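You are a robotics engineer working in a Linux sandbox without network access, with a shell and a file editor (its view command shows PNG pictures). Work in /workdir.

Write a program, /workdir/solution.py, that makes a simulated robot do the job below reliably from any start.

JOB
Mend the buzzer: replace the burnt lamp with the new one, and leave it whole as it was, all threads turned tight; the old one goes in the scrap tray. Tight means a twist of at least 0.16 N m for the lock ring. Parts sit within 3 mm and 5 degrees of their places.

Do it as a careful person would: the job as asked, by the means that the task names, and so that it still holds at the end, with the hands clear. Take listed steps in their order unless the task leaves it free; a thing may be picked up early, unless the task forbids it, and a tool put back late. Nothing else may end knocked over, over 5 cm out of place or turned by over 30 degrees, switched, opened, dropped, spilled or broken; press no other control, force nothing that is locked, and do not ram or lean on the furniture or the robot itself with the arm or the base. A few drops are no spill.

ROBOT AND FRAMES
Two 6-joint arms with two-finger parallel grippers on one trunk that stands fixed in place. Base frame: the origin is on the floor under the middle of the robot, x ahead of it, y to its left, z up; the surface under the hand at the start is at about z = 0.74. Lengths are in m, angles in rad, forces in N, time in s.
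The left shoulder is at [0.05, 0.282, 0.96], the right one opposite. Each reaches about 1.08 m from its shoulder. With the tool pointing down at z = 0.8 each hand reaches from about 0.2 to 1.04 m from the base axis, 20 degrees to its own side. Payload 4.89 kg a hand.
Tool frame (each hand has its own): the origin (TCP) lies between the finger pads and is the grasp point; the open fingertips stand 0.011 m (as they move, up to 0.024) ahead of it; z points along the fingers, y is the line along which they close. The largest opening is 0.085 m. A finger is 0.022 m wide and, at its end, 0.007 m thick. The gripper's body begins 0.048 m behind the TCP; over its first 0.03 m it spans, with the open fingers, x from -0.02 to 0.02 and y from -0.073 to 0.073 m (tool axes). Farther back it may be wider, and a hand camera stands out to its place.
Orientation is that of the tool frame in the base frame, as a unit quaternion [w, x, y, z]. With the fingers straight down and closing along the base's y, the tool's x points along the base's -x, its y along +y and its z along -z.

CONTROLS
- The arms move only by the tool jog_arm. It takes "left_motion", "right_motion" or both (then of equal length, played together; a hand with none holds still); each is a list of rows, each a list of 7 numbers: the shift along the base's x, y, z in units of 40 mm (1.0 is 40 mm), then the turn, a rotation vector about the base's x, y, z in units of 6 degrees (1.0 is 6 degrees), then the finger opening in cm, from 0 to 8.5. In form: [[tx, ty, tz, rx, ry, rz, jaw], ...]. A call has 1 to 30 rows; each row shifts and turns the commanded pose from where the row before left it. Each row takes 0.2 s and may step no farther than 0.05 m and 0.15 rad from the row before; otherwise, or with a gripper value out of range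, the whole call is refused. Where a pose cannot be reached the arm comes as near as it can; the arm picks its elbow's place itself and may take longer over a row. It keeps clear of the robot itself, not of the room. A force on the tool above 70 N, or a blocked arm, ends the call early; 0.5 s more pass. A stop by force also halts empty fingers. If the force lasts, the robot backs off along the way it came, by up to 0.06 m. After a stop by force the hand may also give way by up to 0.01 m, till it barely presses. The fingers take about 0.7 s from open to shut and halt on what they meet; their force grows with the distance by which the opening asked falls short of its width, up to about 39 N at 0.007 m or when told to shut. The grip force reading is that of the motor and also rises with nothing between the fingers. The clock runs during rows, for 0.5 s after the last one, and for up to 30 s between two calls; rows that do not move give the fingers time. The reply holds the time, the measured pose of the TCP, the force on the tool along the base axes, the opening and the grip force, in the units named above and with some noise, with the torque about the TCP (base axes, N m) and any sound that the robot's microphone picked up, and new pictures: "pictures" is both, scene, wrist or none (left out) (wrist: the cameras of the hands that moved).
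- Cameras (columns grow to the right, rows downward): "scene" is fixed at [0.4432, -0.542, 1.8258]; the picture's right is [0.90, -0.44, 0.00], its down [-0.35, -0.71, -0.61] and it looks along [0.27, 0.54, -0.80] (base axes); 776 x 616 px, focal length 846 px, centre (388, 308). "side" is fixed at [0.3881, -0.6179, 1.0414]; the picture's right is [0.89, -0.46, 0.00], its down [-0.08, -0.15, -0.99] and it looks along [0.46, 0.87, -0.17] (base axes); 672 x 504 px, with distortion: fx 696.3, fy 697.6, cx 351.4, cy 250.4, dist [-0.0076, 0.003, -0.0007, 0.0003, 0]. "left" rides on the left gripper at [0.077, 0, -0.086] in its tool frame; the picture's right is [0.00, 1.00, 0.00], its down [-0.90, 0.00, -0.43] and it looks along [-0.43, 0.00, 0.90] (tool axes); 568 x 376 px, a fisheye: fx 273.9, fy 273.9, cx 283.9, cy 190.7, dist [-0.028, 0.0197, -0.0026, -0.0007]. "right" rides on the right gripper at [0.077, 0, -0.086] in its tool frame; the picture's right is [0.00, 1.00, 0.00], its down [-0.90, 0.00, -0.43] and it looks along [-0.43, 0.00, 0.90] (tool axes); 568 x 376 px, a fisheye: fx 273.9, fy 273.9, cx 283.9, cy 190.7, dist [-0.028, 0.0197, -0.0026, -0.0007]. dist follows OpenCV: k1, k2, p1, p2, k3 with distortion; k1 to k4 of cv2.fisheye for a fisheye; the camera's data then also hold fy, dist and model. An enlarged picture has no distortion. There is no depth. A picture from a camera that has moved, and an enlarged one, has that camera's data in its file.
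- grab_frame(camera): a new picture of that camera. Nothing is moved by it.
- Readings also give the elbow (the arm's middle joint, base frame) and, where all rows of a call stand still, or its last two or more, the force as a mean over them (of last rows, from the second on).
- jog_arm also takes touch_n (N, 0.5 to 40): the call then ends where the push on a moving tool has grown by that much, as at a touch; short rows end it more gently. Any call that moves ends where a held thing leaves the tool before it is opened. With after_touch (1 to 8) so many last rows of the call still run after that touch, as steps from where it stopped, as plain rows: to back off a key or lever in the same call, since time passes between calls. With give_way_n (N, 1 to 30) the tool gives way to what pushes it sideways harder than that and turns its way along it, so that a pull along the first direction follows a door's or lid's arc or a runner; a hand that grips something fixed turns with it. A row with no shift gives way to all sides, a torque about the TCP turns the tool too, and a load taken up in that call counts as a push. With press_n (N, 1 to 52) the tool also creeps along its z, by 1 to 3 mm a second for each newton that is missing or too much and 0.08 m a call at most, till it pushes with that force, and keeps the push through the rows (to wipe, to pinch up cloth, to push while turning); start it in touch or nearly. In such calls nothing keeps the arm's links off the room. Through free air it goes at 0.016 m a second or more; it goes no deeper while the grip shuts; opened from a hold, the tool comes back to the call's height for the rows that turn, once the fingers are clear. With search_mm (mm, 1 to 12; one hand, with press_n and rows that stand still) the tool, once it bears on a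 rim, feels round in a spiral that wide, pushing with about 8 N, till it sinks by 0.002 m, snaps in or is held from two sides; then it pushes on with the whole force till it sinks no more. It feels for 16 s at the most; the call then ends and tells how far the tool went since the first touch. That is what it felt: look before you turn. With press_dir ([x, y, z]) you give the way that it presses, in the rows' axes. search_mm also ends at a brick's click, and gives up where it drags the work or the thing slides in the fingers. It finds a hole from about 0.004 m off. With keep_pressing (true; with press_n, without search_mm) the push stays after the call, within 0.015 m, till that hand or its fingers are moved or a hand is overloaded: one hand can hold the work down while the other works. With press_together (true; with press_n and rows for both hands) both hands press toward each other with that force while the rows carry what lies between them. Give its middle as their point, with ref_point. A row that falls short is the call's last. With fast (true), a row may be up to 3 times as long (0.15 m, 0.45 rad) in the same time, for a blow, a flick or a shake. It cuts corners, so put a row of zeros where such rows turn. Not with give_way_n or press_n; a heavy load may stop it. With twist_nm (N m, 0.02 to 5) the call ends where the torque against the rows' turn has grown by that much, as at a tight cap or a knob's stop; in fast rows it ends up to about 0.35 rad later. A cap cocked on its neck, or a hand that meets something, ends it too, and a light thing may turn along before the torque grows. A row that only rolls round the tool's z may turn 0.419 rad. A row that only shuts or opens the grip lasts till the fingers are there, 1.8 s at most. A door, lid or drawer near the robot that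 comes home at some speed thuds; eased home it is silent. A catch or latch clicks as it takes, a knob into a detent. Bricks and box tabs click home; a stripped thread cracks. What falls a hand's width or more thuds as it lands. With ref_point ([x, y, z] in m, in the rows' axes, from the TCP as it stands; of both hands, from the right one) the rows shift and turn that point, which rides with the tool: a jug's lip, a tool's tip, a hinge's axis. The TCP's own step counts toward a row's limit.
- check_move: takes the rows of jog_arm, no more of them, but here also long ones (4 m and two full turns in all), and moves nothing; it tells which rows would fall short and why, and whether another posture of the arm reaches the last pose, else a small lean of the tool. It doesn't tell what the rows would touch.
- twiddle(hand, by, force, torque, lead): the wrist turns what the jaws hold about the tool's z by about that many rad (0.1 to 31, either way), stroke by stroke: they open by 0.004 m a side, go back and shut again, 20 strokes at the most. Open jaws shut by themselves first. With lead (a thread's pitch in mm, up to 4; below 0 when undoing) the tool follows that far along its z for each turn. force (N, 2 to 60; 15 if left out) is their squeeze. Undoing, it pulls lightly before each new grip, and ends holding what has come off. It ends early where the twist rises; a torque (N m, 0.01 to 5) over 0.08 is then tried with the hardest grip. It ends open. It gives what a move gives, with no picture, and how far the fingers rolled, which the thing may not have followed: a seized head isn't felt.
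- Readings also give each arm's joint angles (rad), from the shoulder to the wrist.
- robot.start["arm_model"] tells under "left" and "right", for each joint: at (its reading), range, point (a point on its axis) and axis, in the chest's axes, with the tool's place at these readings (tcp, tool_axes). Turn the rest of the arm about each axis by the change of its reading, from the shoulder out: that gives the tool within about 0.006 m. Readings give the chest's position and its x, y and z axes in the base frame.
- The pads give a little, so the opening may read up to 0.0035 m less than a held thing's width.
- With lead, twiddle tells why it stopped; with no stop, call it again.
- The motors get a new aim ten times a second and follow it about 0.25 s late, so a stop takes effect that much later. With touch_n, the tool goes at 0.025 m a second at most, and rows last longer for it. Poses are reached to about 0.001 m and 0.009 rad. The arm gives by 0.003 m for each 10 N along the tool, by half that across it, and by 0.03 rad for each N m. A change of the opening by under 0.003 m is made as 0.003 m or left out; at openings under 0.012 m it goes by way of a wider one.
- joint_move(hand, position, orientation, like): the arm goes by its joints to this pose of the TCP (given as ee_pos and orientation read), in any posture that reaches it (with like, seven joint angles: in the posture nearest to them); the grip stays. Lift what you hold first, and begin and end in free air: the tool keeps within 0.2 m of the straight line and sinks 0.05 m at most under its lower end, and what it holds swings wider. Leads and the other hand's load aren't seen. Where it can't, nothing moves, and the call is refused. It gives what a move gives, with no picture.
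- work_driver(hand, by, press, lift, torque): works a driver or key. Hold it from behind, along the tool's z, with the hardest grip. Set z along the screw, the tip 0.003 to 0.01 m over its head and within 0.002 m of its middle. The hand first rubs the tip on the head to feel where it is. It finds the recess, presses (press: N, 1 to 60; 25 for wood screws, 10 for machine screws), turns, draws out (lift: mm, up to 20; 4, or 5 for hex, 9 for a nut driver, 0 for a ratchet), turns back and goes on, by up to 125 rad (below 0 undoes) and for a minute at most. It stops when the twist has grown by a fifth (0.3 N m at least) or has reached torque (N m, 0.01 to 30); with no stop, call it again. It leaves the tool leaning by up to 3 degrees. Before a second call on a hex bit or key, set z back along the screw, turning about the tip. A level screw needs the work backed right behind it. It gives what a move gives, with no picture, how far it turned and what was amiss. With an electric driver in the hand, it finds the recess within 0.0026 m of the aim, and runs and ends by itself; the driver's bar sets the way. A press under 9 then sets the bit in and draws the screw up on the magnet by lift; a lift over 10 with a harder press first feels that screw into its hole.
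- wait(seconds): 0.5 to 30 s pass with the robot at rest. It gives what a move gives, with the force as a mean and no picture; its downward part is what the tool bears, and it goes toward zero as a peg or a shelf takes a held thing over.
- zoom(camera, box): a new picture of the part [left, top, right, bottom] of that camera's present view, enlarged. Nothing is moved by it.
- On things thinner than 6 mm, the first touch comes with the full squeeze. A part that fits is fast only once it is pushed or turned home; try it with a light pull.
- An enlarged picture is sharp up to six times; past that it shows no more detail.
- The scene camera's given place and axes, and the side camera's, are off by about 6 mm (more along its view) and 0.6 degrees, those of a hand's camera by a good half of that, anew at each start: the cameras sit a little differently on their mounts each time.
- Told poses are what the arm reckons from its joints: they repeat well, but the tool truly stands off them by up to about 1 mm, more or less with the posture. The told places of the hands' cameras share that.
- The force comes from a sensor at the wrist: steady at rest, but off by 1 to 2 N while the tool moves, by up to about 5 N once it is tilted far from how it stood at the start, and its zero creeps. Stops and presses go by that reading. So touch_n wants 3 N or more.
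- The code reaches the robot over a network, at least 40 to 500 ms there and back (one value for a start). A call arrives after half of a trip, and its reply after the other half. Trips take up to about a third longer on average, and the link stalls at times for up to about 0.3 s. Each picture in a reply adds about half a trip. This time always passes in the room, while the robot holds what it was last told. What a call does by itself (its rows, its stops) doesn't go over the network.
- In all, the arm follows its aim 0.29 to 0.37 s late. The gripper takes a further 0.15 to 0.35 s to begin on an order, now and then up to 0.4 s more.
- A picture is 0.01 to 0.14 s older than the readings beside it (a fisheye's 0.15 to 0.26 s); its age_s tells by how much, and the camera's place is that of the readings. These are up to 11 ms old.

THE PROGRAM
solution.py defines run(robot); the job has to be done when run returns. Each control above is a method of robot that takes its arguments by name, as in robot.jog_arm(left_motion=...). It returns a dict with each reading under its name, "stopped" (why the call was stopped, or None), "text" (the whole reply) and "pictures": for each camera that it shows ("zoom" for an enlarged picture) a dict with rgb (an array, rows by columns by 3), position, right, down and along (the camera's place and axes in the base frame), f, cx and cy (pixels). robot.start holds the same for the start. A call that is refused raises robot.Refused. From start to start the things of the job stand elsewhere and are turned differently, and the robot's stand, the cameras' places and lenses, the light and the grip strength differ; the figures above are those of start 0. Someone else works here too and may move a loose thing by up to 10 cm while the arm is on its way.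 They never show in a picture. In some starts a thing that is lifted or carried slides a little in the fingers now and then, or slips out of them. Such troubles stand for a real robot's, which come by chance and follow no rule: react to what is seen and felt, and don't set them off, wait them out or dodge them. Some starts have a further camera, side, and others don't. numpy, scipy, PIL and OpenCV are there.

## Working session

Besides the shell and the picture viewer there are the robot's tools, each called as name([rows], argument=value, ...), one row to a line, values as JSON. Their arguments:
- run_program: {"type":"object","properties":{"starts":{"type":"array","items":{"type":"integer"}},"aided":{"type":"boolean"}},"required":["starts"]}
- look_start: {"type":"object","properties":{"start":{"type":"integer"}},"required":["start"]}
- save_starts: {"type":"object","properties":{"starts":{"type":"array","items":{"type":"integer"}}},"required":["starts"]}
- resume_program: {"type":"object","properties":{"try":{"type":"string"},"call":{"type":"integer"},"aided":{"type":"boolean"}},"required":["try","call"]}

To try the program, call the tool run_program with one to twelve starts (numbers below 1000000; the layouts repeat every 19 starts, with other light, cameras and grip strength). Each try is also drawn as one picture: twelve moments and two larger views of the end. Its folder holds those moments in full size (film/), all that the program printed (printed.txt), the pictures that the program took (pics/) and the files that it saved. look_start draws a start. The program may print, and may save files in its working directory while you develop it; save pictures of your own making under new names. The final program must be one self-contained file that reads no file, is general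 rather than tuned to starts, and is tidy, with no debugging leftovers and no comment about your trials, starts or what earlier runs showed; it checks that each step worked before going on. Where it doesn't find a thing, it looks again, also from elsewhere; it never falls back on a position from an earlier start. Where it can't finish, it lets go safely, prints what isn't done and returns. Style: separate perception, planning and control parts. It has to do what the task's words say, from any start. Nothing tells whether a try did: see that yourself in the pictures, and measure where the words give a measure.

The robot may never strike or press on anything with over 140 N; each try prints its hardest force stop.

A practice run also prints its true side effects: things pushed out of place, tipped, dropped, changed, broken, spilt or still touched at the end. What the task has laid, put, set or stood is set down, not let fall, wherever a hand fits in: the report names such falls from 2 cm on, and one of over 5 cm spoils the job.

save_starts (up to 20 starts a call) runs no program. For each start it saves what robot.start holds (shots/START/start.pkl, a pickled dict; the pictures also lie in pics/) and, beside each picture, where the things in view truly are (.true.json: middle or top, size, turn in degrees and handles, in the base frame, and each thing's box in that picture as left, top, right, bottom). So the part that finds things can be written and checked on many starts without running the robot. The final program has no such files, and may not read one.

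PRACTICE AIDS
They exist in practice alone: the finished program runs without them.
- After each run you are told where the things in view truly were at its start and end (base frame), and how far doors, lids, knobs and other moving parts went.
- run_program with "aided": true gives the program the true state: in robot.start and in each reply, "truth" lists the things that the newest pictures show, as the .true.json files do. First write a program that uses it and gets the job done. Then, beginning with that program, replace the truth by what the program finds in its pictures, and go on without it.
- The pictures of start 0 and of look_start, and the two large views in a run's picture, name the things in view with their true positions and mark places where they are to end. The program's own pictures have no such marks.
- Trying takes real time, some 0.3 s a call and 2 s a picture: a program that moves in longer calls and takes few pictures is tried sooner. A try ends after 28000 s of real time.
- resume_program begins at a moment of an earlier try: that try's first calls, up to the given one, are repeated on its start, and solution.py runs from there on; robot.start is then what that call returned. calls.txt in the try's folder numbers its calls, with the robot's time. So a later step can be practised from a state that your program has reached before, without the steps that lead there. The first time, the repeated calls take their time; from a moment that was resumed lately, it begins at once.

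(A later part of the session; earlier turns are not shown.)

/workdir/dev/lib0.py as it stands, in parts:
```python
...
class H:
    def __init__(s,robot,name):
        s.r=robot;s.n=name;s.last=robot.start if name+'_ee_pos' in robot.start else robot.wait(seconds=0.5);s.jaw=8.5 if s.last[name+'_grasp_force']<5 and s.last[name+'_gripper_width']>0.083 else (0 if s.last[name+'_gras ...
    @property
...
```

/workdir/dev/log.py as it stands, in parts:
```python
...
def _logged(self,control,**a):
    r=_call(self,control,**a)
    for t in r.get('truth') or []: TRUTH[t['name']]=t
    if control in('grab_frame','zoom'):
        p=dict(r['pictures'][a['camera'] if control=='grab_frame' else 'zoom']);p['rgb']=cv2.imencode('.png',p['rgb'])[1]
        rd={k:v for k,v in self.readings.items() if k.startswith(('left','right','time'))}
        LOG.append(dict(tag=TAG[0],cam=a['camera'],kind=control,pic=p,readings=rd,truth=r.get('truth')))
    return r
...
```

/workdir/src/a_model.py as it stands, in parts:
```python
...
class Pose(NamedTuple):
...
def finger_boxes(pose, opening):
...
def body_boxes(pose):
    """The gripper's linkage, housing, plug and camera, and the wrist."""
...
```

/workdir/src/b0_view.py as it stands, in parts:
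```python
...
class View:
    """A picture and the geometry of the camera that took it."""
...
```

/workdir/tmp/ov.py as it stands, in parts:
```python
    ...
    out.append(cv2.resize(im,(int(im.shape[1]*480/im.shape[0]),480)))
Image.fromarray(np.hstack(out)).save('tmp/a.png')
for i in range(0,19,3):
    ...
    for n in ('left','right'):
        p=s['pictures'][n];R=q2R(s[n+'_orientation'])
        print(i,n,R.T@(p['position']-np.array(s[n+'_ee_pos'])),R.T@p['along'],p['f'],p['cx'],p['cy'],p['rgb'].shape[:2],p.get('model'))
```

run_program(starts=[101,102,103,104,105,106,107,108,109,110,111,112], aided=true)

```text
start 101: the program ran to its end; ended at 86 s after 58 calls; force stops 0; side effects: none; picture: runs/017_start101/film.png
truly, at the start (base frame, m): red dome middle [0.785, -0.05, 0.811], turned -90.0 degrees; new lamp middle [0.885, -0.184, 0.747], turned -127.0 degrees; lock ring middle [0.785, -0.05, 0.79], turned -90.0 degrees; buzz scrap top [0.87, 0.172, 0.744], turned -120.0 degrees; lamp holder middle [0.765, -0.25, 0.748], turned -90.0 degrees; buzzer base middle [0.785, -0.05, 0.768], turned -90.0 degrees; scrap tray middle [0.87, 0.172, 0.754], turned -120.0 degrees
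truly, at the end (base frame, m): red dome middle [0.785, -0.05, 0.811], turned -90.0 degrees; new lamp middle [0.885, -0.184, 0.747], turned -127.0 degrees; lock ring middle [0.785, -0.05, 0.79], turned -90.0 degrees; buzz scrap top [0.87, 0.172, 0.744], turned -120.0 degrees; lamp holder middle [0.765, -0.25, 0.748], turned -90.0 degrees; leaflet middle [1.083, -0.131, 0.873], turned -88.0 degrees; buzzer base middle [0.785, -0.05, 0.768], turned -90.0 degrees; scrap tray middle [0.87, 0.172, 0.754], turned -120.0 degrees
{'name': 'leaflet', 'centre': [1.083, -0.131, 0.873], 'size': [0.42, 0.193, 0.265], 'yaw': -88.0, 'tilt': 0, 'foot_top_z': [0.74, 1.005]}
left 0 0 [ 0.7831 -0.0494  0.9415] 0.86 True
left -75 0 [ 0.7879 -0.0372  0.8938] 0.83 True
left 75 0 [ 0.7889 -0.0625  0.8938] 0.99 True
left 130 0 [ 0.7828 -0.0535  0.9224] 1.21 True
left 75 -30 [0.7718 0.0013 0.8919] 0.49 True
left 10 20 [ 0.836  -0.0584  0.8925] inf False
left -10 -25 [ 0.7293 -0.0593  0.9108] 0.41 True
right 0 0 [ 0.7831 -0.0497  0.9423] 0.43 True
right -75 0 [ 0.7887 -0.0625  0.8946] 0.66 True
right 75 0 [ 0.7881 -0.0373  0.8946] 0.53 True
right 130 0 [ 0.7821 -0.0471  0.9233] 0.83 True
right 75 -30 [ 0.7709 -0.1015  0.8926] 0.47 True
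right 10 20 [ 0.8361 -0.0407  0.8933] inf False
right -10 -25 [ 0.7291 -0.0398  0.9116] 0.38 True
lamp [ 0.8935 -0.1787  0.8712] 30.0 True
lamp [ 0.8853 -0.1941  0.8712] -90.0 True
85.8

start 102: the program ran to its end; ended at 88 s after 58 calls; force stops 0; side effects: none; picture: runs/017_start102/film.png
truly, at the start (base frame, m): red dome middle [0.785, 0.05, 0.811], turned -90.0 degrees; new lamp middle [0.688, -0.057, 0.747], turned -11.0 degrees; lock ring middle [0.785, 0.05, 0.79], turned -90.0 degrees; buzz scrap top [0.783, 0.301, 0.744], turned -118.0 degrees; lamp holder middle [0.765, -0.15, 0.748], turned -90.0 degrees; scrap tray middle [0.783, 0.301, 0.754], turned -118.0 degrees; buzzer base middle [0.785, 0.05, 0.768], turned -90.0 degrees
truly, at the end (base frame, m): red dome middle [0.785, 0.05, 0.811], turned -90.0 degrees; new lamp middle [0.688, -0.057, 0.747], turned -11.0 degrees; lock ring middle [0.785, 0.05, 0.79], turned -90.0 degrees; buzz scrap top [0.783, 0.301, 0.744], turned -118.0 degrees; buzzer base middle [0.785, 0.05, 0.768], turned -90.0 degrees; lamp holder middle [0.765, -0.15, 0.748], turned -90.0 degrees; leaflet middle [1.009, 0.073, 0.873], turned -84.0 degrees; scrap tray middle [0.783, 0.301, 0.754], turned -118.0 degrees
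{'name': 'leaflet', 'centre': [1.009, 0.073, 0.873], 'size': [0.42, 0.193, 0.265], 'yaw': -84.0, 'tilt': 0, 'foot_top_z': [0.74, 1.005]}
left 0 0 [0.7831 0.0509 0.9413] 0.43 True
left -75 0 [0.7876 0.0629 0.8936] 0.66 True
left 75 0 [0.7892 0.0376 0.8936] 0.53 True
left 130 0 [0.783  0.0463 0.9222] 0.83 True
left 75 -30 [0.7722 0.1012 0.8917] 0.47 True
left 10 20 [0.836  0.0419 0.8922] inf False
left -10 -25 [0.7293 0.0411 0.9106] 0.37 True
right 0 0 [0.7843 0.0506 0.9433] 0.91 True
right -75 0 [0.7893 0.0364 0.8956] 0.85 True
right 75 0 [0.7881 0.0639 0.8956] 1.0 True
right 130 0 [0.7812 0.0536 0.9242] 1.19 True
right 75 -30 [ 0.7707 -0.0009  0.894 ] 0.49 True
right 10 20 [0.8374 0.0599 0.8937] inf False
right -10 -25 [0.7298 0.0604 0.9129] 0.41 True
lamp [ 0.6992 -0.0564  0.8721] 0.0 True
lamp [ 0.6819 -0.0476  0.8721] 120.0 True
88.2

start 103: the program ran to its end; ended at 88 s after 58 calls; force stops 0; side effects: none; picture: runs/017_start103/film.png
truly, at the start (base frame, m): red dome middle [0.785, 0.05, 0.811], turned -90.0 degrees; new lamp middle [0.579, -0.147, 0.747], turned 92.0 degrees; lock ring middle [0.785, 0.05, 0.79], turned -90.0 degrees; buzz scrap top [0.82, 0.274, 0.744], turned -62.0 degrees; scrap tray middle [0.82, 0.274, 0.754], turned -62.0 degrees; lamp holder middle [0.765, -0.15, 0.748], turned -90.0 degrees; buzzer base middle [0.785, 0.05, 0.768], turned -90.0 degrees
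truly, at the end (base frame, m): red dome middle [0.785, 0.05, 0.811], turned -90.0 degrees; new lamp middle [0.579, -0.147, 0.747], turned 92.0 degrees; lock ring middle [0.785, 0.05, 0.79], turned -90.0 degrees; buzz scrap top [0.82, 0.274, 0.744], turned -62.0 degrees; lamp holder middle [0.765, -0.15, 0.748], turned -90.0 degrees; buzzer base middle [0.785, 0.05, 0.768], turned -90.0 degrees; scrap tray middle [0.82, 0.274, 0.754], turned -62.0 degrees
{'name': 'leaflet', 'centre': [1.035, 0.168, 0.873], 'size': [0.42, 0.193, 0.265], 'yaw': -95.0, 'tilt': 0, 'foot_top_z': [0.74, 1.005]}
left 0 0 [0.7833 0.0505 0.9413] 0.43 True
left -75 0 [0.788  0.0629 0.8936] 0.66 True
left 75 0 [0.7889 0.0373 0.8936] 0.53 True
left 130 0 [0.7826 0.0465 0.9222] 0.83 True
left 75 -30 [0.7718 0.101  0.8917] 0.47 True
left 10 20 [0.836  0.0415 0.8922] inf False
left -10 -25 [0.7295 0.0407 0.9107] 0.38 True
right 0 0 [0.7835 0.0504 0.9428] 0.89 True
right -75 0 [0.7888 0.0372 0.8951] 0.85 True
right 75 0 [0.7881 0.063  0.8951] 0.99 True
right 130 0 [0.7819 0.0532 0.9237] 1.2 True
right 75 -30 [ 0.7708 -0.0014  0.8931] 0.49 True
right 10 20 [0.8365 0.0595 0.8935] inf False
right -10 -25 [0.7292 0.0602 0.9121] 0.41 True
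lamp [ 0.5894 -0.1466  0.8716] 0.0 True
lamp [ 0.5735 -0.1382  0.8716] 120.0 True
88.0

start 104: the program ran to its end; ended at 93 s after 58 calls; force stops 0; side effects: none; picture: runs/017_start104/film.png
truly, at the start (base frame, m): red dome middle [0.785, -0.05, 0.811], turned -90.0 degrees; new lamp middle [0.617, -0.141, 0.747], turned -126.0 degrees; lock ring middle [0.785, -0.05, 0.79], turned -90.0 degrees; buzz scrap top [0.707, 0.191, 0.744], turned -60.0 degrees; lamp holder middle [0.664, -0.161, 0.748], turned -87.0 degrees; scrap tray middle [0.707, 0.191, 0.754], turned -60.0 degrees; buzzer base middle [0.785, -0.05, 0.768], turned -90.0 degrees
truly, at the end (base frame, m): red dome middle [0.785, -0.05, 0.811], turned -90.0 degrees; new lamp middle [0.617, -0.141, 0.747], turned -126.0 degrees; lock ring middle [0.785, -0.05, 0.79], turned -90.0 degrees; buzz scrap top [0.707, 0.191, 0.744], turned -60.0 degrees; lamp holder middle [0.664, -0.161, 0.748], turned -87.0 degrees; buzzer base middle [0.785, -0.05, 0.768], turned -90.0 degrees; scrap tray middle [0.707, 0.191, 0.754], turned -60.0 degrees; leaflet middle [1.006, -0.096, 0.873], turned -100.0 degrees
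{'name': 'leaflet', 'centre': [1.006, -0.096, 0.873], 'size': [0.42, 0.193, 0.265], 'yaw': -100.0, 'tilt': 0, 'foot_top_z': [0.74, 1.005]}
left 0 0 [ 0.7828 -0.0495  0.9414] 0.86 True
left -75 0 [ 0.7878 -0.0375  0.8937] 0.83 True
left 75 0 [ 0.7888 -0.0622  0.8937] 0.99 True
left 130 0 [ 0.783  -0.0532  0.9224] 1.21 True
left 75 -30 [0.7717 0.0015 0.8916] 0.49 True
left 10 20 [ 0.8356 -0.0584  0.8925] inf False
left -10 -25 [ 0.729  -0.0593  0.9106] 0.4 True
right 0 0 [ 0.7829 -0.0497  0.9426] 0.43 True
right -75 0 [ 0.7887 -0.0624  0.8949] 0.66 True
right 75 0 [ 0.788  -0.0374  0.8949] 0.53 True
right 130 0 [ 0.7822 -0.0472  0.9235] 0.83 True
right 75 -30 [ 0.7708 -0.1017  0.8927] 0.47 True
right 10 20 [ 0.836  -0.0406  0.8935] inf False
right -10 -25 [ 0.7288 -0.0397  0.9117] 0.38 True
lamp [ 0.6269 -0.1406  0.8714] 0.0 True
lamp [ 0.6117 -0.1326  0.8714] 120.0 True
92.2

start 105: the program ran to its end; ended at 98 s after 60 calls; force stops 0; side effects: none; picture: runs/017_start105/film.png
truly, at the start (base frame, m): red dome middle [0.735, 0.05, 0.811], turned -90.0 degrees; new lamp middle [0.643, -0.11, 0.747], turned -101.0 degrees; lock ring middle [0.735, 0.05, 0.79], turned -90.0 degrees; buzz scrap top [0.649, 0.229, 0.744], turned -118.0 degrees; lamp holder middle [0.602, -0.048, 0.748], turned -81.0 degrees; scrap tray middle [0.649, 0.229, 0.754], turned -118.0 degrees; buzzer base middle [0.735, 0.05, 0.768], turned -90.0 degrees; leaflet middle [0.956, 0.104, 0.873], turned -83.0 degrees
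truly, at the end (base frame, m): red dome middle [0.735, 0.05, 0.811], turned -90.0 degrees; new lamp middle [0.643, -0.11, 0.747], turned -101.0 degrees; lock ring middle [0.735, 0.05, 0.79], turned -90.0 degrees; buzz scrap top [0.649, 0.229, 0.744], turned -118.0 degrees; lamp holder middle [0.602, -0.048, 0.748], turned -81.0 degrees; buzzer base middle [0.735, 0.05, 0.768], turned -90.0 degrees; scrap tray middle [0.649, 0.229, 0.754], turned -118.0 degrees; leaflet middle [0.956, 0.104, 0.873], turned -83.0 degrees
{'name': 'leaflet', 'centre': [0.956, 0.104, 0.873], 'size': [0.42, 0.193, 0.265], 'yaw': -83.0, 'tilt': 0, 'foot_top_z': [0.74, 1.005]}
left 0 0 [0.7327 0.0509 0.9415] 0.41 True
left -75 0 [0.7375 0.0626 0.8939] 0.64 True
left 75 0 [0.7391 0.0379 0.8939] 0.51 True
left 130 0 [0.7333 0.0466 0.9225] 0.81 True
left 75 -30 [0.722  0.1016 0.8917] 0.45 True
left 10 20 [0.7857 0.0419 0.8926] 1.29 True
left -10 -25 [0.6789 0.041  0.9107] 0.36 True
right 0 0 [0.7329 0.0505 0.9425] 0.43 True
right -75 0 [0.7389 0.0376 0.8948] 0.66 True
right 75 0 [0.7378 0.0626 0.8948] 0.54 True
right 130 0 [0.7321 0.0527 0.9235] 0.83 True
right 75 -30 [ 0.7206 -0.0016  0.8927] 0.47 True
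right 10 20 [0.786  0.0595 0.8935] inf False
right -10 -25 [0.6789 0.0604 0.9117] 0.39 True
lamp [ 0.6529 -0.1095  0.8714] 0.0 True
lamp [ 0.6376 -0.1017  0.8714] 120.0 True
97.9

start 106: the program ran to its end; ended at 97 s after 58 calls; force stops 0; side effects: none; picture: runs/017_start106/film.png
truly, at the start (base frame, m): red dome middle [0.785, 0.05, 0.811], turned -90.0 degrees; new lamp middle [0.809, -0.262, 0.747], turned -91.0 degrees; lock ring middle [0.785, 0.05, 0.79], turned -90.0 degrees; buzz scrap top [0.786, 0.264, 0.744], turned -100.0 degrees; lamp holder middle [0.765, -0.15, 0.748], turned -90.0 degrees; scrap tray middle [0.786, 0.264, 0.754], turned -100.0 degrees; buzzer base middle [0.785, 0.05, 0.768], turned -90.0 degrees
truly, at the end (base frame, m): red dome middle [0.785, 0.05, 0.811], turned -90.0 degrees; new lamp middle [0.809, -0.262, 0.747], turned -91.0 degrees; lock ring middle [0.785, 0.05, 0.79], turned -90.0 degrees; buzz scrap top [0.786, 0.264, 0.744], turned -100.0 degrees; lamp holder middle [0.765, -0.15, 0.748], turned -90.0 degrees; buzzer base middle [0.785, 0.05, 0.768], turned -90.0 degrees; leaflet middle [0.978, 0.07, 0.873], turned -89.0 degrees; scrap tray middle [0.786, 0.264, 0.754], turned -100.0 degrees
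{'name': 'leaflet', 'centre': [0.978, 0.07, 0.873], 'size': [0.42, 0.193, 0.265], 'yaw': -89.0, 'tilt': 0, 'foot_top_z': [0.74, 1.005]}
left 0 0 [0.7828 0.0505 0.9414] 0.43 True
left -75 0 [0.7878 0.0625 0.8937] 0.66 True
left 75 0 [0.7888 0.0377 0.8937] 0.53 True
left 130 0 [0.783  0.0468 0.9223] 0.83 True
left 75 -30 [0.7717 0.1015 0.8917] 0.47 True
left 10 20 [0.8357 0.0416 0.8925] inf False
left -10 -25 [0.729  0.0406 0.9106] 0.37 True
right 0 0 [0.7827 0.0508 0.9423] 0.88 True
right -75 0 [0.7891 0.0379 0.8946] 0.86 True
right 75 0 [0.7875 0.0625 0.8946] 0.97 True
right 130 0 [0.782  0.0523 0.9232] 1.19 True
right 75 -30 [ 0.7704 -0.0016  0.8924] 0.49 True
right 10 20 [0.8357 0.0597 0.8933] inf False
right -10 -25 [0.7288 0.0607 0.9114] 0.41 True
lamp [ 0.8187 -0.2612  0.8712] 0.0 True
lamp [ 0.8034 -0.254   0.8712] 120.0 True
96.2

start 107: the program ran to its end; ended at 101 s after 58 calls; force stops 0; side effects: none; picture: runs/017_start107/film.png
truly, at the start (base frame, m): red dome middle [0.785, -0.1, 0.811], turned -90.0 degrees; new lamp middle [0.648, -0.179, 0.747], turned -149.0 degrees; lock ring middle [0.785, -0.1, 0.79], turned -90.0 degrees; buzz scrap top [0.841, 0.065, 0.744], turned -93.0 degrees; lamp holder middle [0.765, -0.3, 0.748], turned -90.0 degrees; scrap tray middle [0.841, 0.065, 0.754], turned -93.0 degrees; buzzer base middle [0.785, -0.1, 0.768], turned -90.0 degrees
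truly, at the end (base frame, m): red dome middle [0.785, -0.1, 0.811], turned -90.0 degrees; new lamp middle [0.648, -0.179, 0.747], turned -149.0 degrees; lock ring middle [0.785, -0.1, 0.79], turned -90.0 degrees; buzz scrap top [0.841, 0.065, 0.744], turned -93.0 degrees; buzzer base middle [0.785, -0.1, 0.768], turned -90.0 degrees; lamp holder middle [0.765, -0.3, 0.748], turned -90.0 degrees; scrap tray middle [0.841, 0.065, 0.754], turned -93.0 degrees; leaflet middle [1.051, -0.11, 0.873], turned -79.0 degrees
{'name': 'leaflet', 'centre': [1.051, -0.11, 0.873], 'size': [0.42, 0.193, 0.265], 'yaw': -79.0, 'tilt': 0, 'foot_top_z': [0.74, 1.005]}
left 0 0 [ 0.7828 -0.0994  0.9416] 1.42 True
left -75 0 [ 0.7877 -0.0874  0.8939] 1.38 True
left 75 0 [ 0.789  -0.1123  0.8939] 1.56 True
left 130 0 [ 0.783  -0.1034  0.9225] 1.78 True
left 75 -30 [ 0.7719 -0.0485  0.8918] 0.5 True
left 10 20 [ 0.8358 -0.1083  0.8926] inf False
left -10 -25 [ 0.729  -0.1092  0.9108] 0.42 True
right 0 0 [ 0.7832 -0.0995  0.9425] 0.42 True
right -75 0 [ 0.7889 -0.1126  0.8948] 0.65 True
right 75 0 [ 0.7879 -0.0872  0.8948] 0.52 True
right 130 0 [ 0.782  -0.0971  0.9234] 0.82 True
right 75 -30 [ 0.7707 -0.1514  0.8928] 0.47 True
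right 10 20 [ 0.8362 -0.0905  0.8934] inf False
right -10 -25 [ 0.7291 -0.0897  0.9118] 0.36 True
lamp [ 0.6582 -0.1785  0.8714] 0.0 True
lamp [ 0.6425 -0.1704  0.8714] 120.0 True
100.8

start 108: the program ran to its end; ended at 81 s after 58 calls; force stops 0; side effects: none; picture: runs/017_start108/film.png
truly, at the start (base frame, m): red dome middle [0.735, 0.0, 0.811], turned -90.0 degrees; new lamp middle [0.864, -0.057, 0.747], turned 100.0 degrees; lock ring middle [0.735, 0.0, 0.79], turned -90.0 degrees; buzz scrap top [0.757, 0.172, 0.744], turned -102.0 degrees; lamp holder middle [0.715, -0.2, 0.748], turned -90.0 degrees; buzzer base middle [0.735, 0.0, 0.768], turned -90.0 degrees; scrap tray middle [0.757, 0.172, 0.754], turned -102.0 degrees
truly, at the end (base frame, m): red dome middle [0.735, 0.0, 0.811], turned -90.0 degrees; new lamp middle [0.864, -0.057, 0.747], turned 100.0 degrees; lock ring middle [0.735, 0.0, 0.79], turned -90.0 degrees; buzz scrap top [0.757, 0.172, 0.744], turned -102.0 degrees; buzzer base middle [0.735, 0.0, 0.768], turned -90.0 degrees; lamp holder middle [0.715, -0.2, 0.748], turned -90.0 degrees; leaflet middle [1.041, 0.098, 0.873], turned -92.0 degrees; scrap tray middle [0.757, 0.172, 0.754], turned -102.0 degrees
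{'name': 'leaflet', 'centre': [1.041, 0.098, 0.873], 'size': [0.42, 0.193, 0.265], 'yaw': -92.0, 'tilt': 0, 'foot_top_z': [0.74, 1.005]}
left 0 0 [0.7328 0.0006 0.9412] 0.42 True
left -75 0 [0.7378 0.0126 0.8935] 0.65 True
left 75 0 [ 0.7389 -0.0123  0.8935] 0.52 True
left 130 0 [ 0.733  -0.0034  0.9221] 0.82 True
left 75 -30 [0.7219 0.0513 0.8915] 0.46 True
left 10 20 [ 0.7857 -0.0083  0.8922] inf False
left -10 -25 [ 0.6792 -0.0092  0.9104] 0.37 True
right 0 0 [0.7329 0.0008 0.9427] 0.42 True
right -75 0 [ 0.7391 -0.0124  0.895 ] 0.65 True
right 75 0 [0.7376 0.0127 0.895 ] 0.52 True
right 130 0 [0.7319 0.0025 0.9236] 0.82 True
right 75 -30 [ 0.7204 -0.0516  0.8929] 0.46 True
right 10 20 [0.7861 0.0098 0.8936] inf False
right -10 -25 [0.6789 0.0107 0.9118] 0.37 True
lamp [ 0.8349 -0.073   0.8674] 30.0 True
lamp [ 0.8356 -0.0397  0.8674] -30.0 True
80.9

start 109: the program ran to its end; ended at 91 s after 58 calls; force stops 0; side effects: none; picture: runs/017_start109/film.png
truly, at the start (base frame, m): red dome middle [0.735, 0.0, 0.811], turned -90.0 degrees; new lamp middle [0.853, -0.212, 0.747], turned -89.0 degrees; lock ring middle [0.735, 0.0, 0.79], turned -90.0 degrees; buzz scrap top [0.811, 0.243, 0.744], turned -103.0 degrees; lamp holder middle [0.715, -0.2, 0.748], turned -90.0 degrees; scrap tray middle [0.811, 0.243, 0.754], turned -103.0 degrees; buzzer base middle [0.735, 0.0, 0.768], turned -90.0 degrees
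truly, at the end (base frame, m): red dome middle [0.735, 0.0, 0.811], turned -90.0 degrees; new lamp middle [0.853, -0.212, 0.747], turned -89.0 degrees; lock ring middle [0.735, 0.0, 0.79], turned -90.0 degrees; buzz scrap top [0.811, 0.243, 0.744], turned -103.0 degrees; lamp holder middle [0.715, -0.2, 0.748], turned -90.0 degrees; buzzer base middle [0.735, 0.0, 0.768], turned -90.0 degrees; leaflet middle [1.023, 0.101, 0.873], turned -83.0 degrees; scrap tray middle [0.811, 0.243, 0.754], turned -103.0 degrees
{'name': 'leaflet', 'centre': [1.023, 0.101, 0.873], 'size': [0.42, 0.193, 0.265], 'yaw': -83.0, 'tilt': 0, 'foot_top_z': [0.74, 1.005]}
left 0 0 [0.7329 0.0007 0.9414] 0.42 True
left -75 0 [0.7376 0.0127 0.8937] 0.65 True
left 75 0 [ 0.7391 -0.0123  0.8937] 0.52 True
left 130 0 [ 0.733  -0.0035  0.9223] 0.82 True
left 75 -30 [0.722  0.0514 0.8917] 0.46 True
left 10 20 [ 0.7859 -0.0082  0.8924] inf False
left -10 -25 [ 0.6792 -0.0091  0.9106] 0.37 True
right 0 0 [0.7326 0.0003 0.9426] 0.42 True
right -75 0 [ 0.7386 -0.0121  0.8949] 0.65 True
right 75 0 [0.738  0.0123 0.8949] 0.52 True
right 130 0 [0.7325 0.0026 0.9236] 0.82 True
right 75 -30 [ 0.7207 -0.052   0.8926] 0.46 True
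right 10 20 [0.7858 0.0093 0.8937] inf False
right -10 -25 [0.6785 0.0103 0.9116] 0.37 True
lamp [ 0.8626 -0.2117  0.8715] 0.0 True
lamp [ 0.8479 -0.2038  0.8715] 120.0 True
90.8

start 110: the program ran to its end; ended at 98 s after 58 calls; force stops 0; side effects: none; picture: runs/017_start110/film.png
truly, at the start (base frame, m): red dome middle [0.735, 0.0, 0.811], turned -90.0 degrees; new lamp middle [0.6, -0.201, 0.747], turned 92.0 degrees; lock ring middle [0.735, 0.0, 0.79], turned -90.0 degrees; buzz scrap top [0.729, 0.229, 0.744], turned -113.0 degrees; lamp holder middle [0.715, -0.2, 0.748], turned -90.0 degrees; buzzer base middle [0.735, 0.0, 0.768], turned -90.0 degrees; scrap tray middle [0.729, 0.229, 0.754], turned -113.0 degrees
truly, at the end (base frame, m): red dome middle [0.735, 0.0, 0.811], turned -90.0 degrees; new lamp middle [0.6, -0.201, 0.747], turned 92.0 degrees; lock ring middle [0.735, 0.0, 0.79], turned -90.0 degrees; buzz scrap top [0.729, 0.229, 0.744], turned -113.0 degrees; lamp holder middle [0.715, -0.2, 0.748], turned -90.0 degrees; buzzer base middle [0.735, 0.0, 0.768], turned -90.0 degrees; scrap tray middle [0.729, 0.229, 0.754], turned -113.0 degrees
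{'name': 'leaflet', 'centre': [1.015, 0.066, 0.873], 'size': [0.42, 0.193, 0.265], 'yaw': -101.0, 'tilt': 0, 'foot_top_z': [0.74, 1.005]}
left 0 0 [0.7326 0.     0.9411] 0.42 True
left -75 0 [0.7381 0.0123 0.8935] 0.65 True
left 75 0 [ 0.7384 -0.0122  0.8935] 0.52 True
left 130 0 [ 0.7327 -0.0028  0.9221] 0.82 True
left 75 -30 [0.7214 0.0514 0.8913] 0.46 True
left 10 20 [ 0.7854 -0.0087  0.8923] inf False
left -10 -25 [ 0.6791 -0.0098  0.9103] 0.37 True
right 0 0 [ 0.733  -0.      0.9425] 0.42 True
right -75 0 [ 0.7385 -0.0126  0.8948] 0.65 True
right 75 0 [0.7383 0.0126 0.8948] 0.52 True
right 130 0 [0.7324 0.0031 0.9234] 0.82 True
right 75 -30 [ 0.7211 -0.0517  0.8927] 0.46 True
right 10 20 [0.7861 0.0091 0.8934] inf False
right -10 -25 [0.6789 0.0099 0.9117] 0.37 True
lamp [ 0.61   -0.2009  0.8713] 0.0 True
lamp [ 0.5949 -0.1924  0.8713] 120.0 True
97.3

start 111: the program ran to its end; ended at 110 s after 58 calls; force stops 0; side effects: none; picture: runs/017_start111/film.png
truly, at the start (base frame, m): red dome middle [0.785, 0.05, 0.811], turned -90.0 degrees; new lamp middle [0.827, -0.25, 0.747], turned 90.0 degrees; lock ring middle [0.785, 0.05, 0.79], turned -90.0 degrees; buzz scrap top [0.807, 0.249, 0.744], turned -105.0 degrees; lamp holder middle [0.765, -0.15, 0.748], turned -90.0 degrees; scrap tray middle [0.807, 0.249, 0.754], turned -105.0 degrees
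truly, at the end (base frame, m): red dome middle [0.785, 0.05, 0.811], turned -90.0 degrees; new lamp middle [0.827, -0.25, 0.747], turned 90.0 degrees; lock ring middle [0.785, 0.05, 0.79], turned -90.0 degrees; buzz scrap top [0.807, 0.249, 0.744], turned -105.0 degrees; lamp holder middle [0.765, -0.15, 0.748], turned -90.0 degrees; buzzer base middle [0.785, 0.05, 0.768], turned -90.0 degrees; scrap tray middle [0.807, 0.249, 0.754], turned -105.0 degrees
{'name': 'leaflet', 'centre': [1.054, 0.163, 0.873], 'size': [0.42, 0.193, 0.265], 'yaw': -72.0, 'tilt': 0, 'foot_top_z': [0.74, 1.005]}
left 0 0 [0.7824 0.0503 0.9414] 0.43 True
left -75 0 [0.7879 0.0621 0.8938] 0.66 True
left 75 0 [0.7886 0.0381 0.8938] 0.53 True
left 130 0 [0.7831 0.0472 0.9224] 0.83 True
left 75 -30 [0.7715 0.1017 0.8915] 0.47 True
left 10 20 [0.8353 0.0415 0.8926] inf False
left -10 -25 [0.7288 0.0404 0.9105] 0.37 True
right 0 0 [0.783  0.0502 0.9428] 0.88 True
right -75 0 [0.7886 0.0375 0.8951] 0.85 True
right 75 0 [0.7881 0.0626 0.8951] 0.98 True
right 130 0 [0.7823 0.0529 0.9237] 1.2 True
right 75 -30 [ 0.7709 -0.0018  0.8929] 0.49 True
right 10 20 [0.8362 0.0593 0.8937] inf False
right -10 -25 [0.7288 0.0601 0.9119] 0.41 True
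lamp [ 0.837  -0.2498  0.8716] 0.0 True
lamp [ 0.8218 -0.2415  0.8716] 120.0 True
108.9

start 112: the program ran to its end; ended at 88 s after 58 calls; force stops 0; side effects: none; picture: runs/017_start112/film.png
truly, at the start (base frame, m): red dome middle [0.785, -0.05, 0.811], turned -90.0 degrees; new lamp middle [0.826, -0.211, 0.747], turned 147.0 degrees; lock ring middle [0.785, -0.05, 0.79], turned -90.0 degrees; buzz scrap top [0.715, 0.178, 0.744], turned -87.0 degrees; lamp holder middle [0.765, -0.25, 0.748], turned -90.0 degrees; scrap tray middle [0.715, 0.178, 0.754], turned -87.0 degrees; buzzer base middle [0.785, -0.05, 0.768], turned -90.0 degrees
truly, at the end (base frame, m): red dome middle [0.785, -0.05, 0.811], turned -90.0 degrees; new lamp middle [0.826, -0.211, 0.747], turned 147.0 degrees; lock ring middle [0.785, -0.05, 0.79], turned -90.0 degrees; buzz scrap top [0.715, 0.178, 0.744], turned -87.0 degrees; lamp holder middle [0.765, -0.25, 0.748], turned -90.0 degrees; buzzer base middle [0.785, -0.05, 0.768], turned -90.0 degrees; leaflet middle [1.045, -0.071, 0.873], turned -74.0 degrees; scrap tray middle [0.715, 0.178, 0.754], turned -87.0 degrees
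{'name': 'leaflet', 'centre': [1.045, -0.071, 0.873], 'size': [0.42, 0.193, 0.265], 'yaw': -74.0, 'tilt': 0, 'foot_top_z': [0.74, 1.005]}
left 0 0 [ 0.7826 -0.049   0.9414] 0.85 True
left -75 0 [ 0.7873 -0.0376  0.8937] 0.82 True
left 75 0 [ 0.7893 -0.0619  0.8937] 0.99 True
left 130 0 [ 0.7835 -0.0534  0.9223] 1.22 True
left 75 -30 [0.7722 0.0017 0.8915] 0.49 True
left 10 20 [ 0.8356 -0.0579  0.8925] inf False
left -10 -25 [ 0.7288 -0.0589  0.9105] 0.4 True
right 0 0 [ 0.7831 -0.0493  0.9428] 0.43 True
right -75 0 [ 0.789  -0.0625  0.8951] 0.66 True
right 75 0 [ 0.7878 -0.0371  0.8951] 0.53 True
right 130 0 [ 0.7818 -0.0473  0.9237] 0.83 True
right 75 -30 [ 0.7705 -0.1016  0.893 ] 0.47 True
right 10 20 [ 0.8363 -0.0403  0.8937] inf False
right -10 -25 [ 0.729  -0.0395  0.912 ] 0.38 True
lamp [ 0.8361 -0.2104  0.8716] 0.0 True
lamp [ 0.8204 -0.2025  0.8716] 120.0 True
87.7
```

```bash
cd /workdir && cat > dev/data.py <<'E'
import sys,pickle,glob,os,types
import numpy as np,cv2
from PIL import Image
def module():
    fs=sorted(glob.glob('/workdir/src/*.py'))
    m=types.ModuleType('sol');sys.modules['sol']=m
    src=''.join(open(f).read() for f in fs);open('/workdir/tmp/sol.py','w').write(src)
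    exec(compile(src,'/workdir/tmp/sol.py','exec'),m.__dict__);return m
S=module()
np.set_printoptions(precision=4,suppress=True,linewidth=170)
def tool(rd,n):
    w,x,y,z=rd[n+'_orientation'];return S.Pose(np.array(rd[n+'_ee_pos']),S.Rotation.from_quat([x,y,z,w]).as_matrix())
def screens(rd):
    B=[]
    for n in('left','right'): B+=S.finger_boxes(tool(rd,n),rd[n+'_gripper_width'])+S.body_boxes(tool(rd,n))[:-1]
    return B
def load(d):
    D=pickle.load(open(d+'/log.pkl','rb'))
    for e in D['log']:
        e['pic']['rgb']=cv2.imdecode(e['pic']['rgb'],1);e['T']={t['name']:t for t in e['truth'] or []}
    return D
def view(e,corr=None):
    return S.View(e['pic'],corr or S.ORIGIN,screens(e['readings']))
def sheet(ims,cols,w,out='tmp/a.png',labels=None):
    ims=[im if im.ndim==3 else np.dstack([im]*3) for im in ims]
    ims=[cv2.resize(np.ascontiguousarray(im).astype(np.uint8),(w,int(im.shape[0]*w/im.shape[1])),interpolation=cv2.INTER_AREA if im.shape[1]>w else cv2.INTER_LINEAR) for im in ims]
    h=max(im.shape[0] for im in ims);M=np.zeros((h*((len(ims)+cols-1)//cols),w*cols,3),np.uint8)
    for j,im in enumerate(ims):
        if labels: cv2.putText(im,str(labels[j]),(3,13),0,0.45,(255,255,0),1)
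        M[(j//cols)*h:(j//cols)*h+im.shape[0],(j%cols)*w:(j%cols+1)*w]=im
    Image.fromarray(M).save(out)
E
python3 - <<'E'
import sys;sys.path.insert(0,'dev')
from data import *
ims=[];lab=[]
for d in sorted(glob.glob('runs/017_*')):
    D=load(d)
    for e in D['log'][2:4]: ims.append(e['pic']['rgb']);lab.append(d[-3:]+e['cam'])
sheet(ims,6,330,labels=lab)
E
```

```text
(no output)
```

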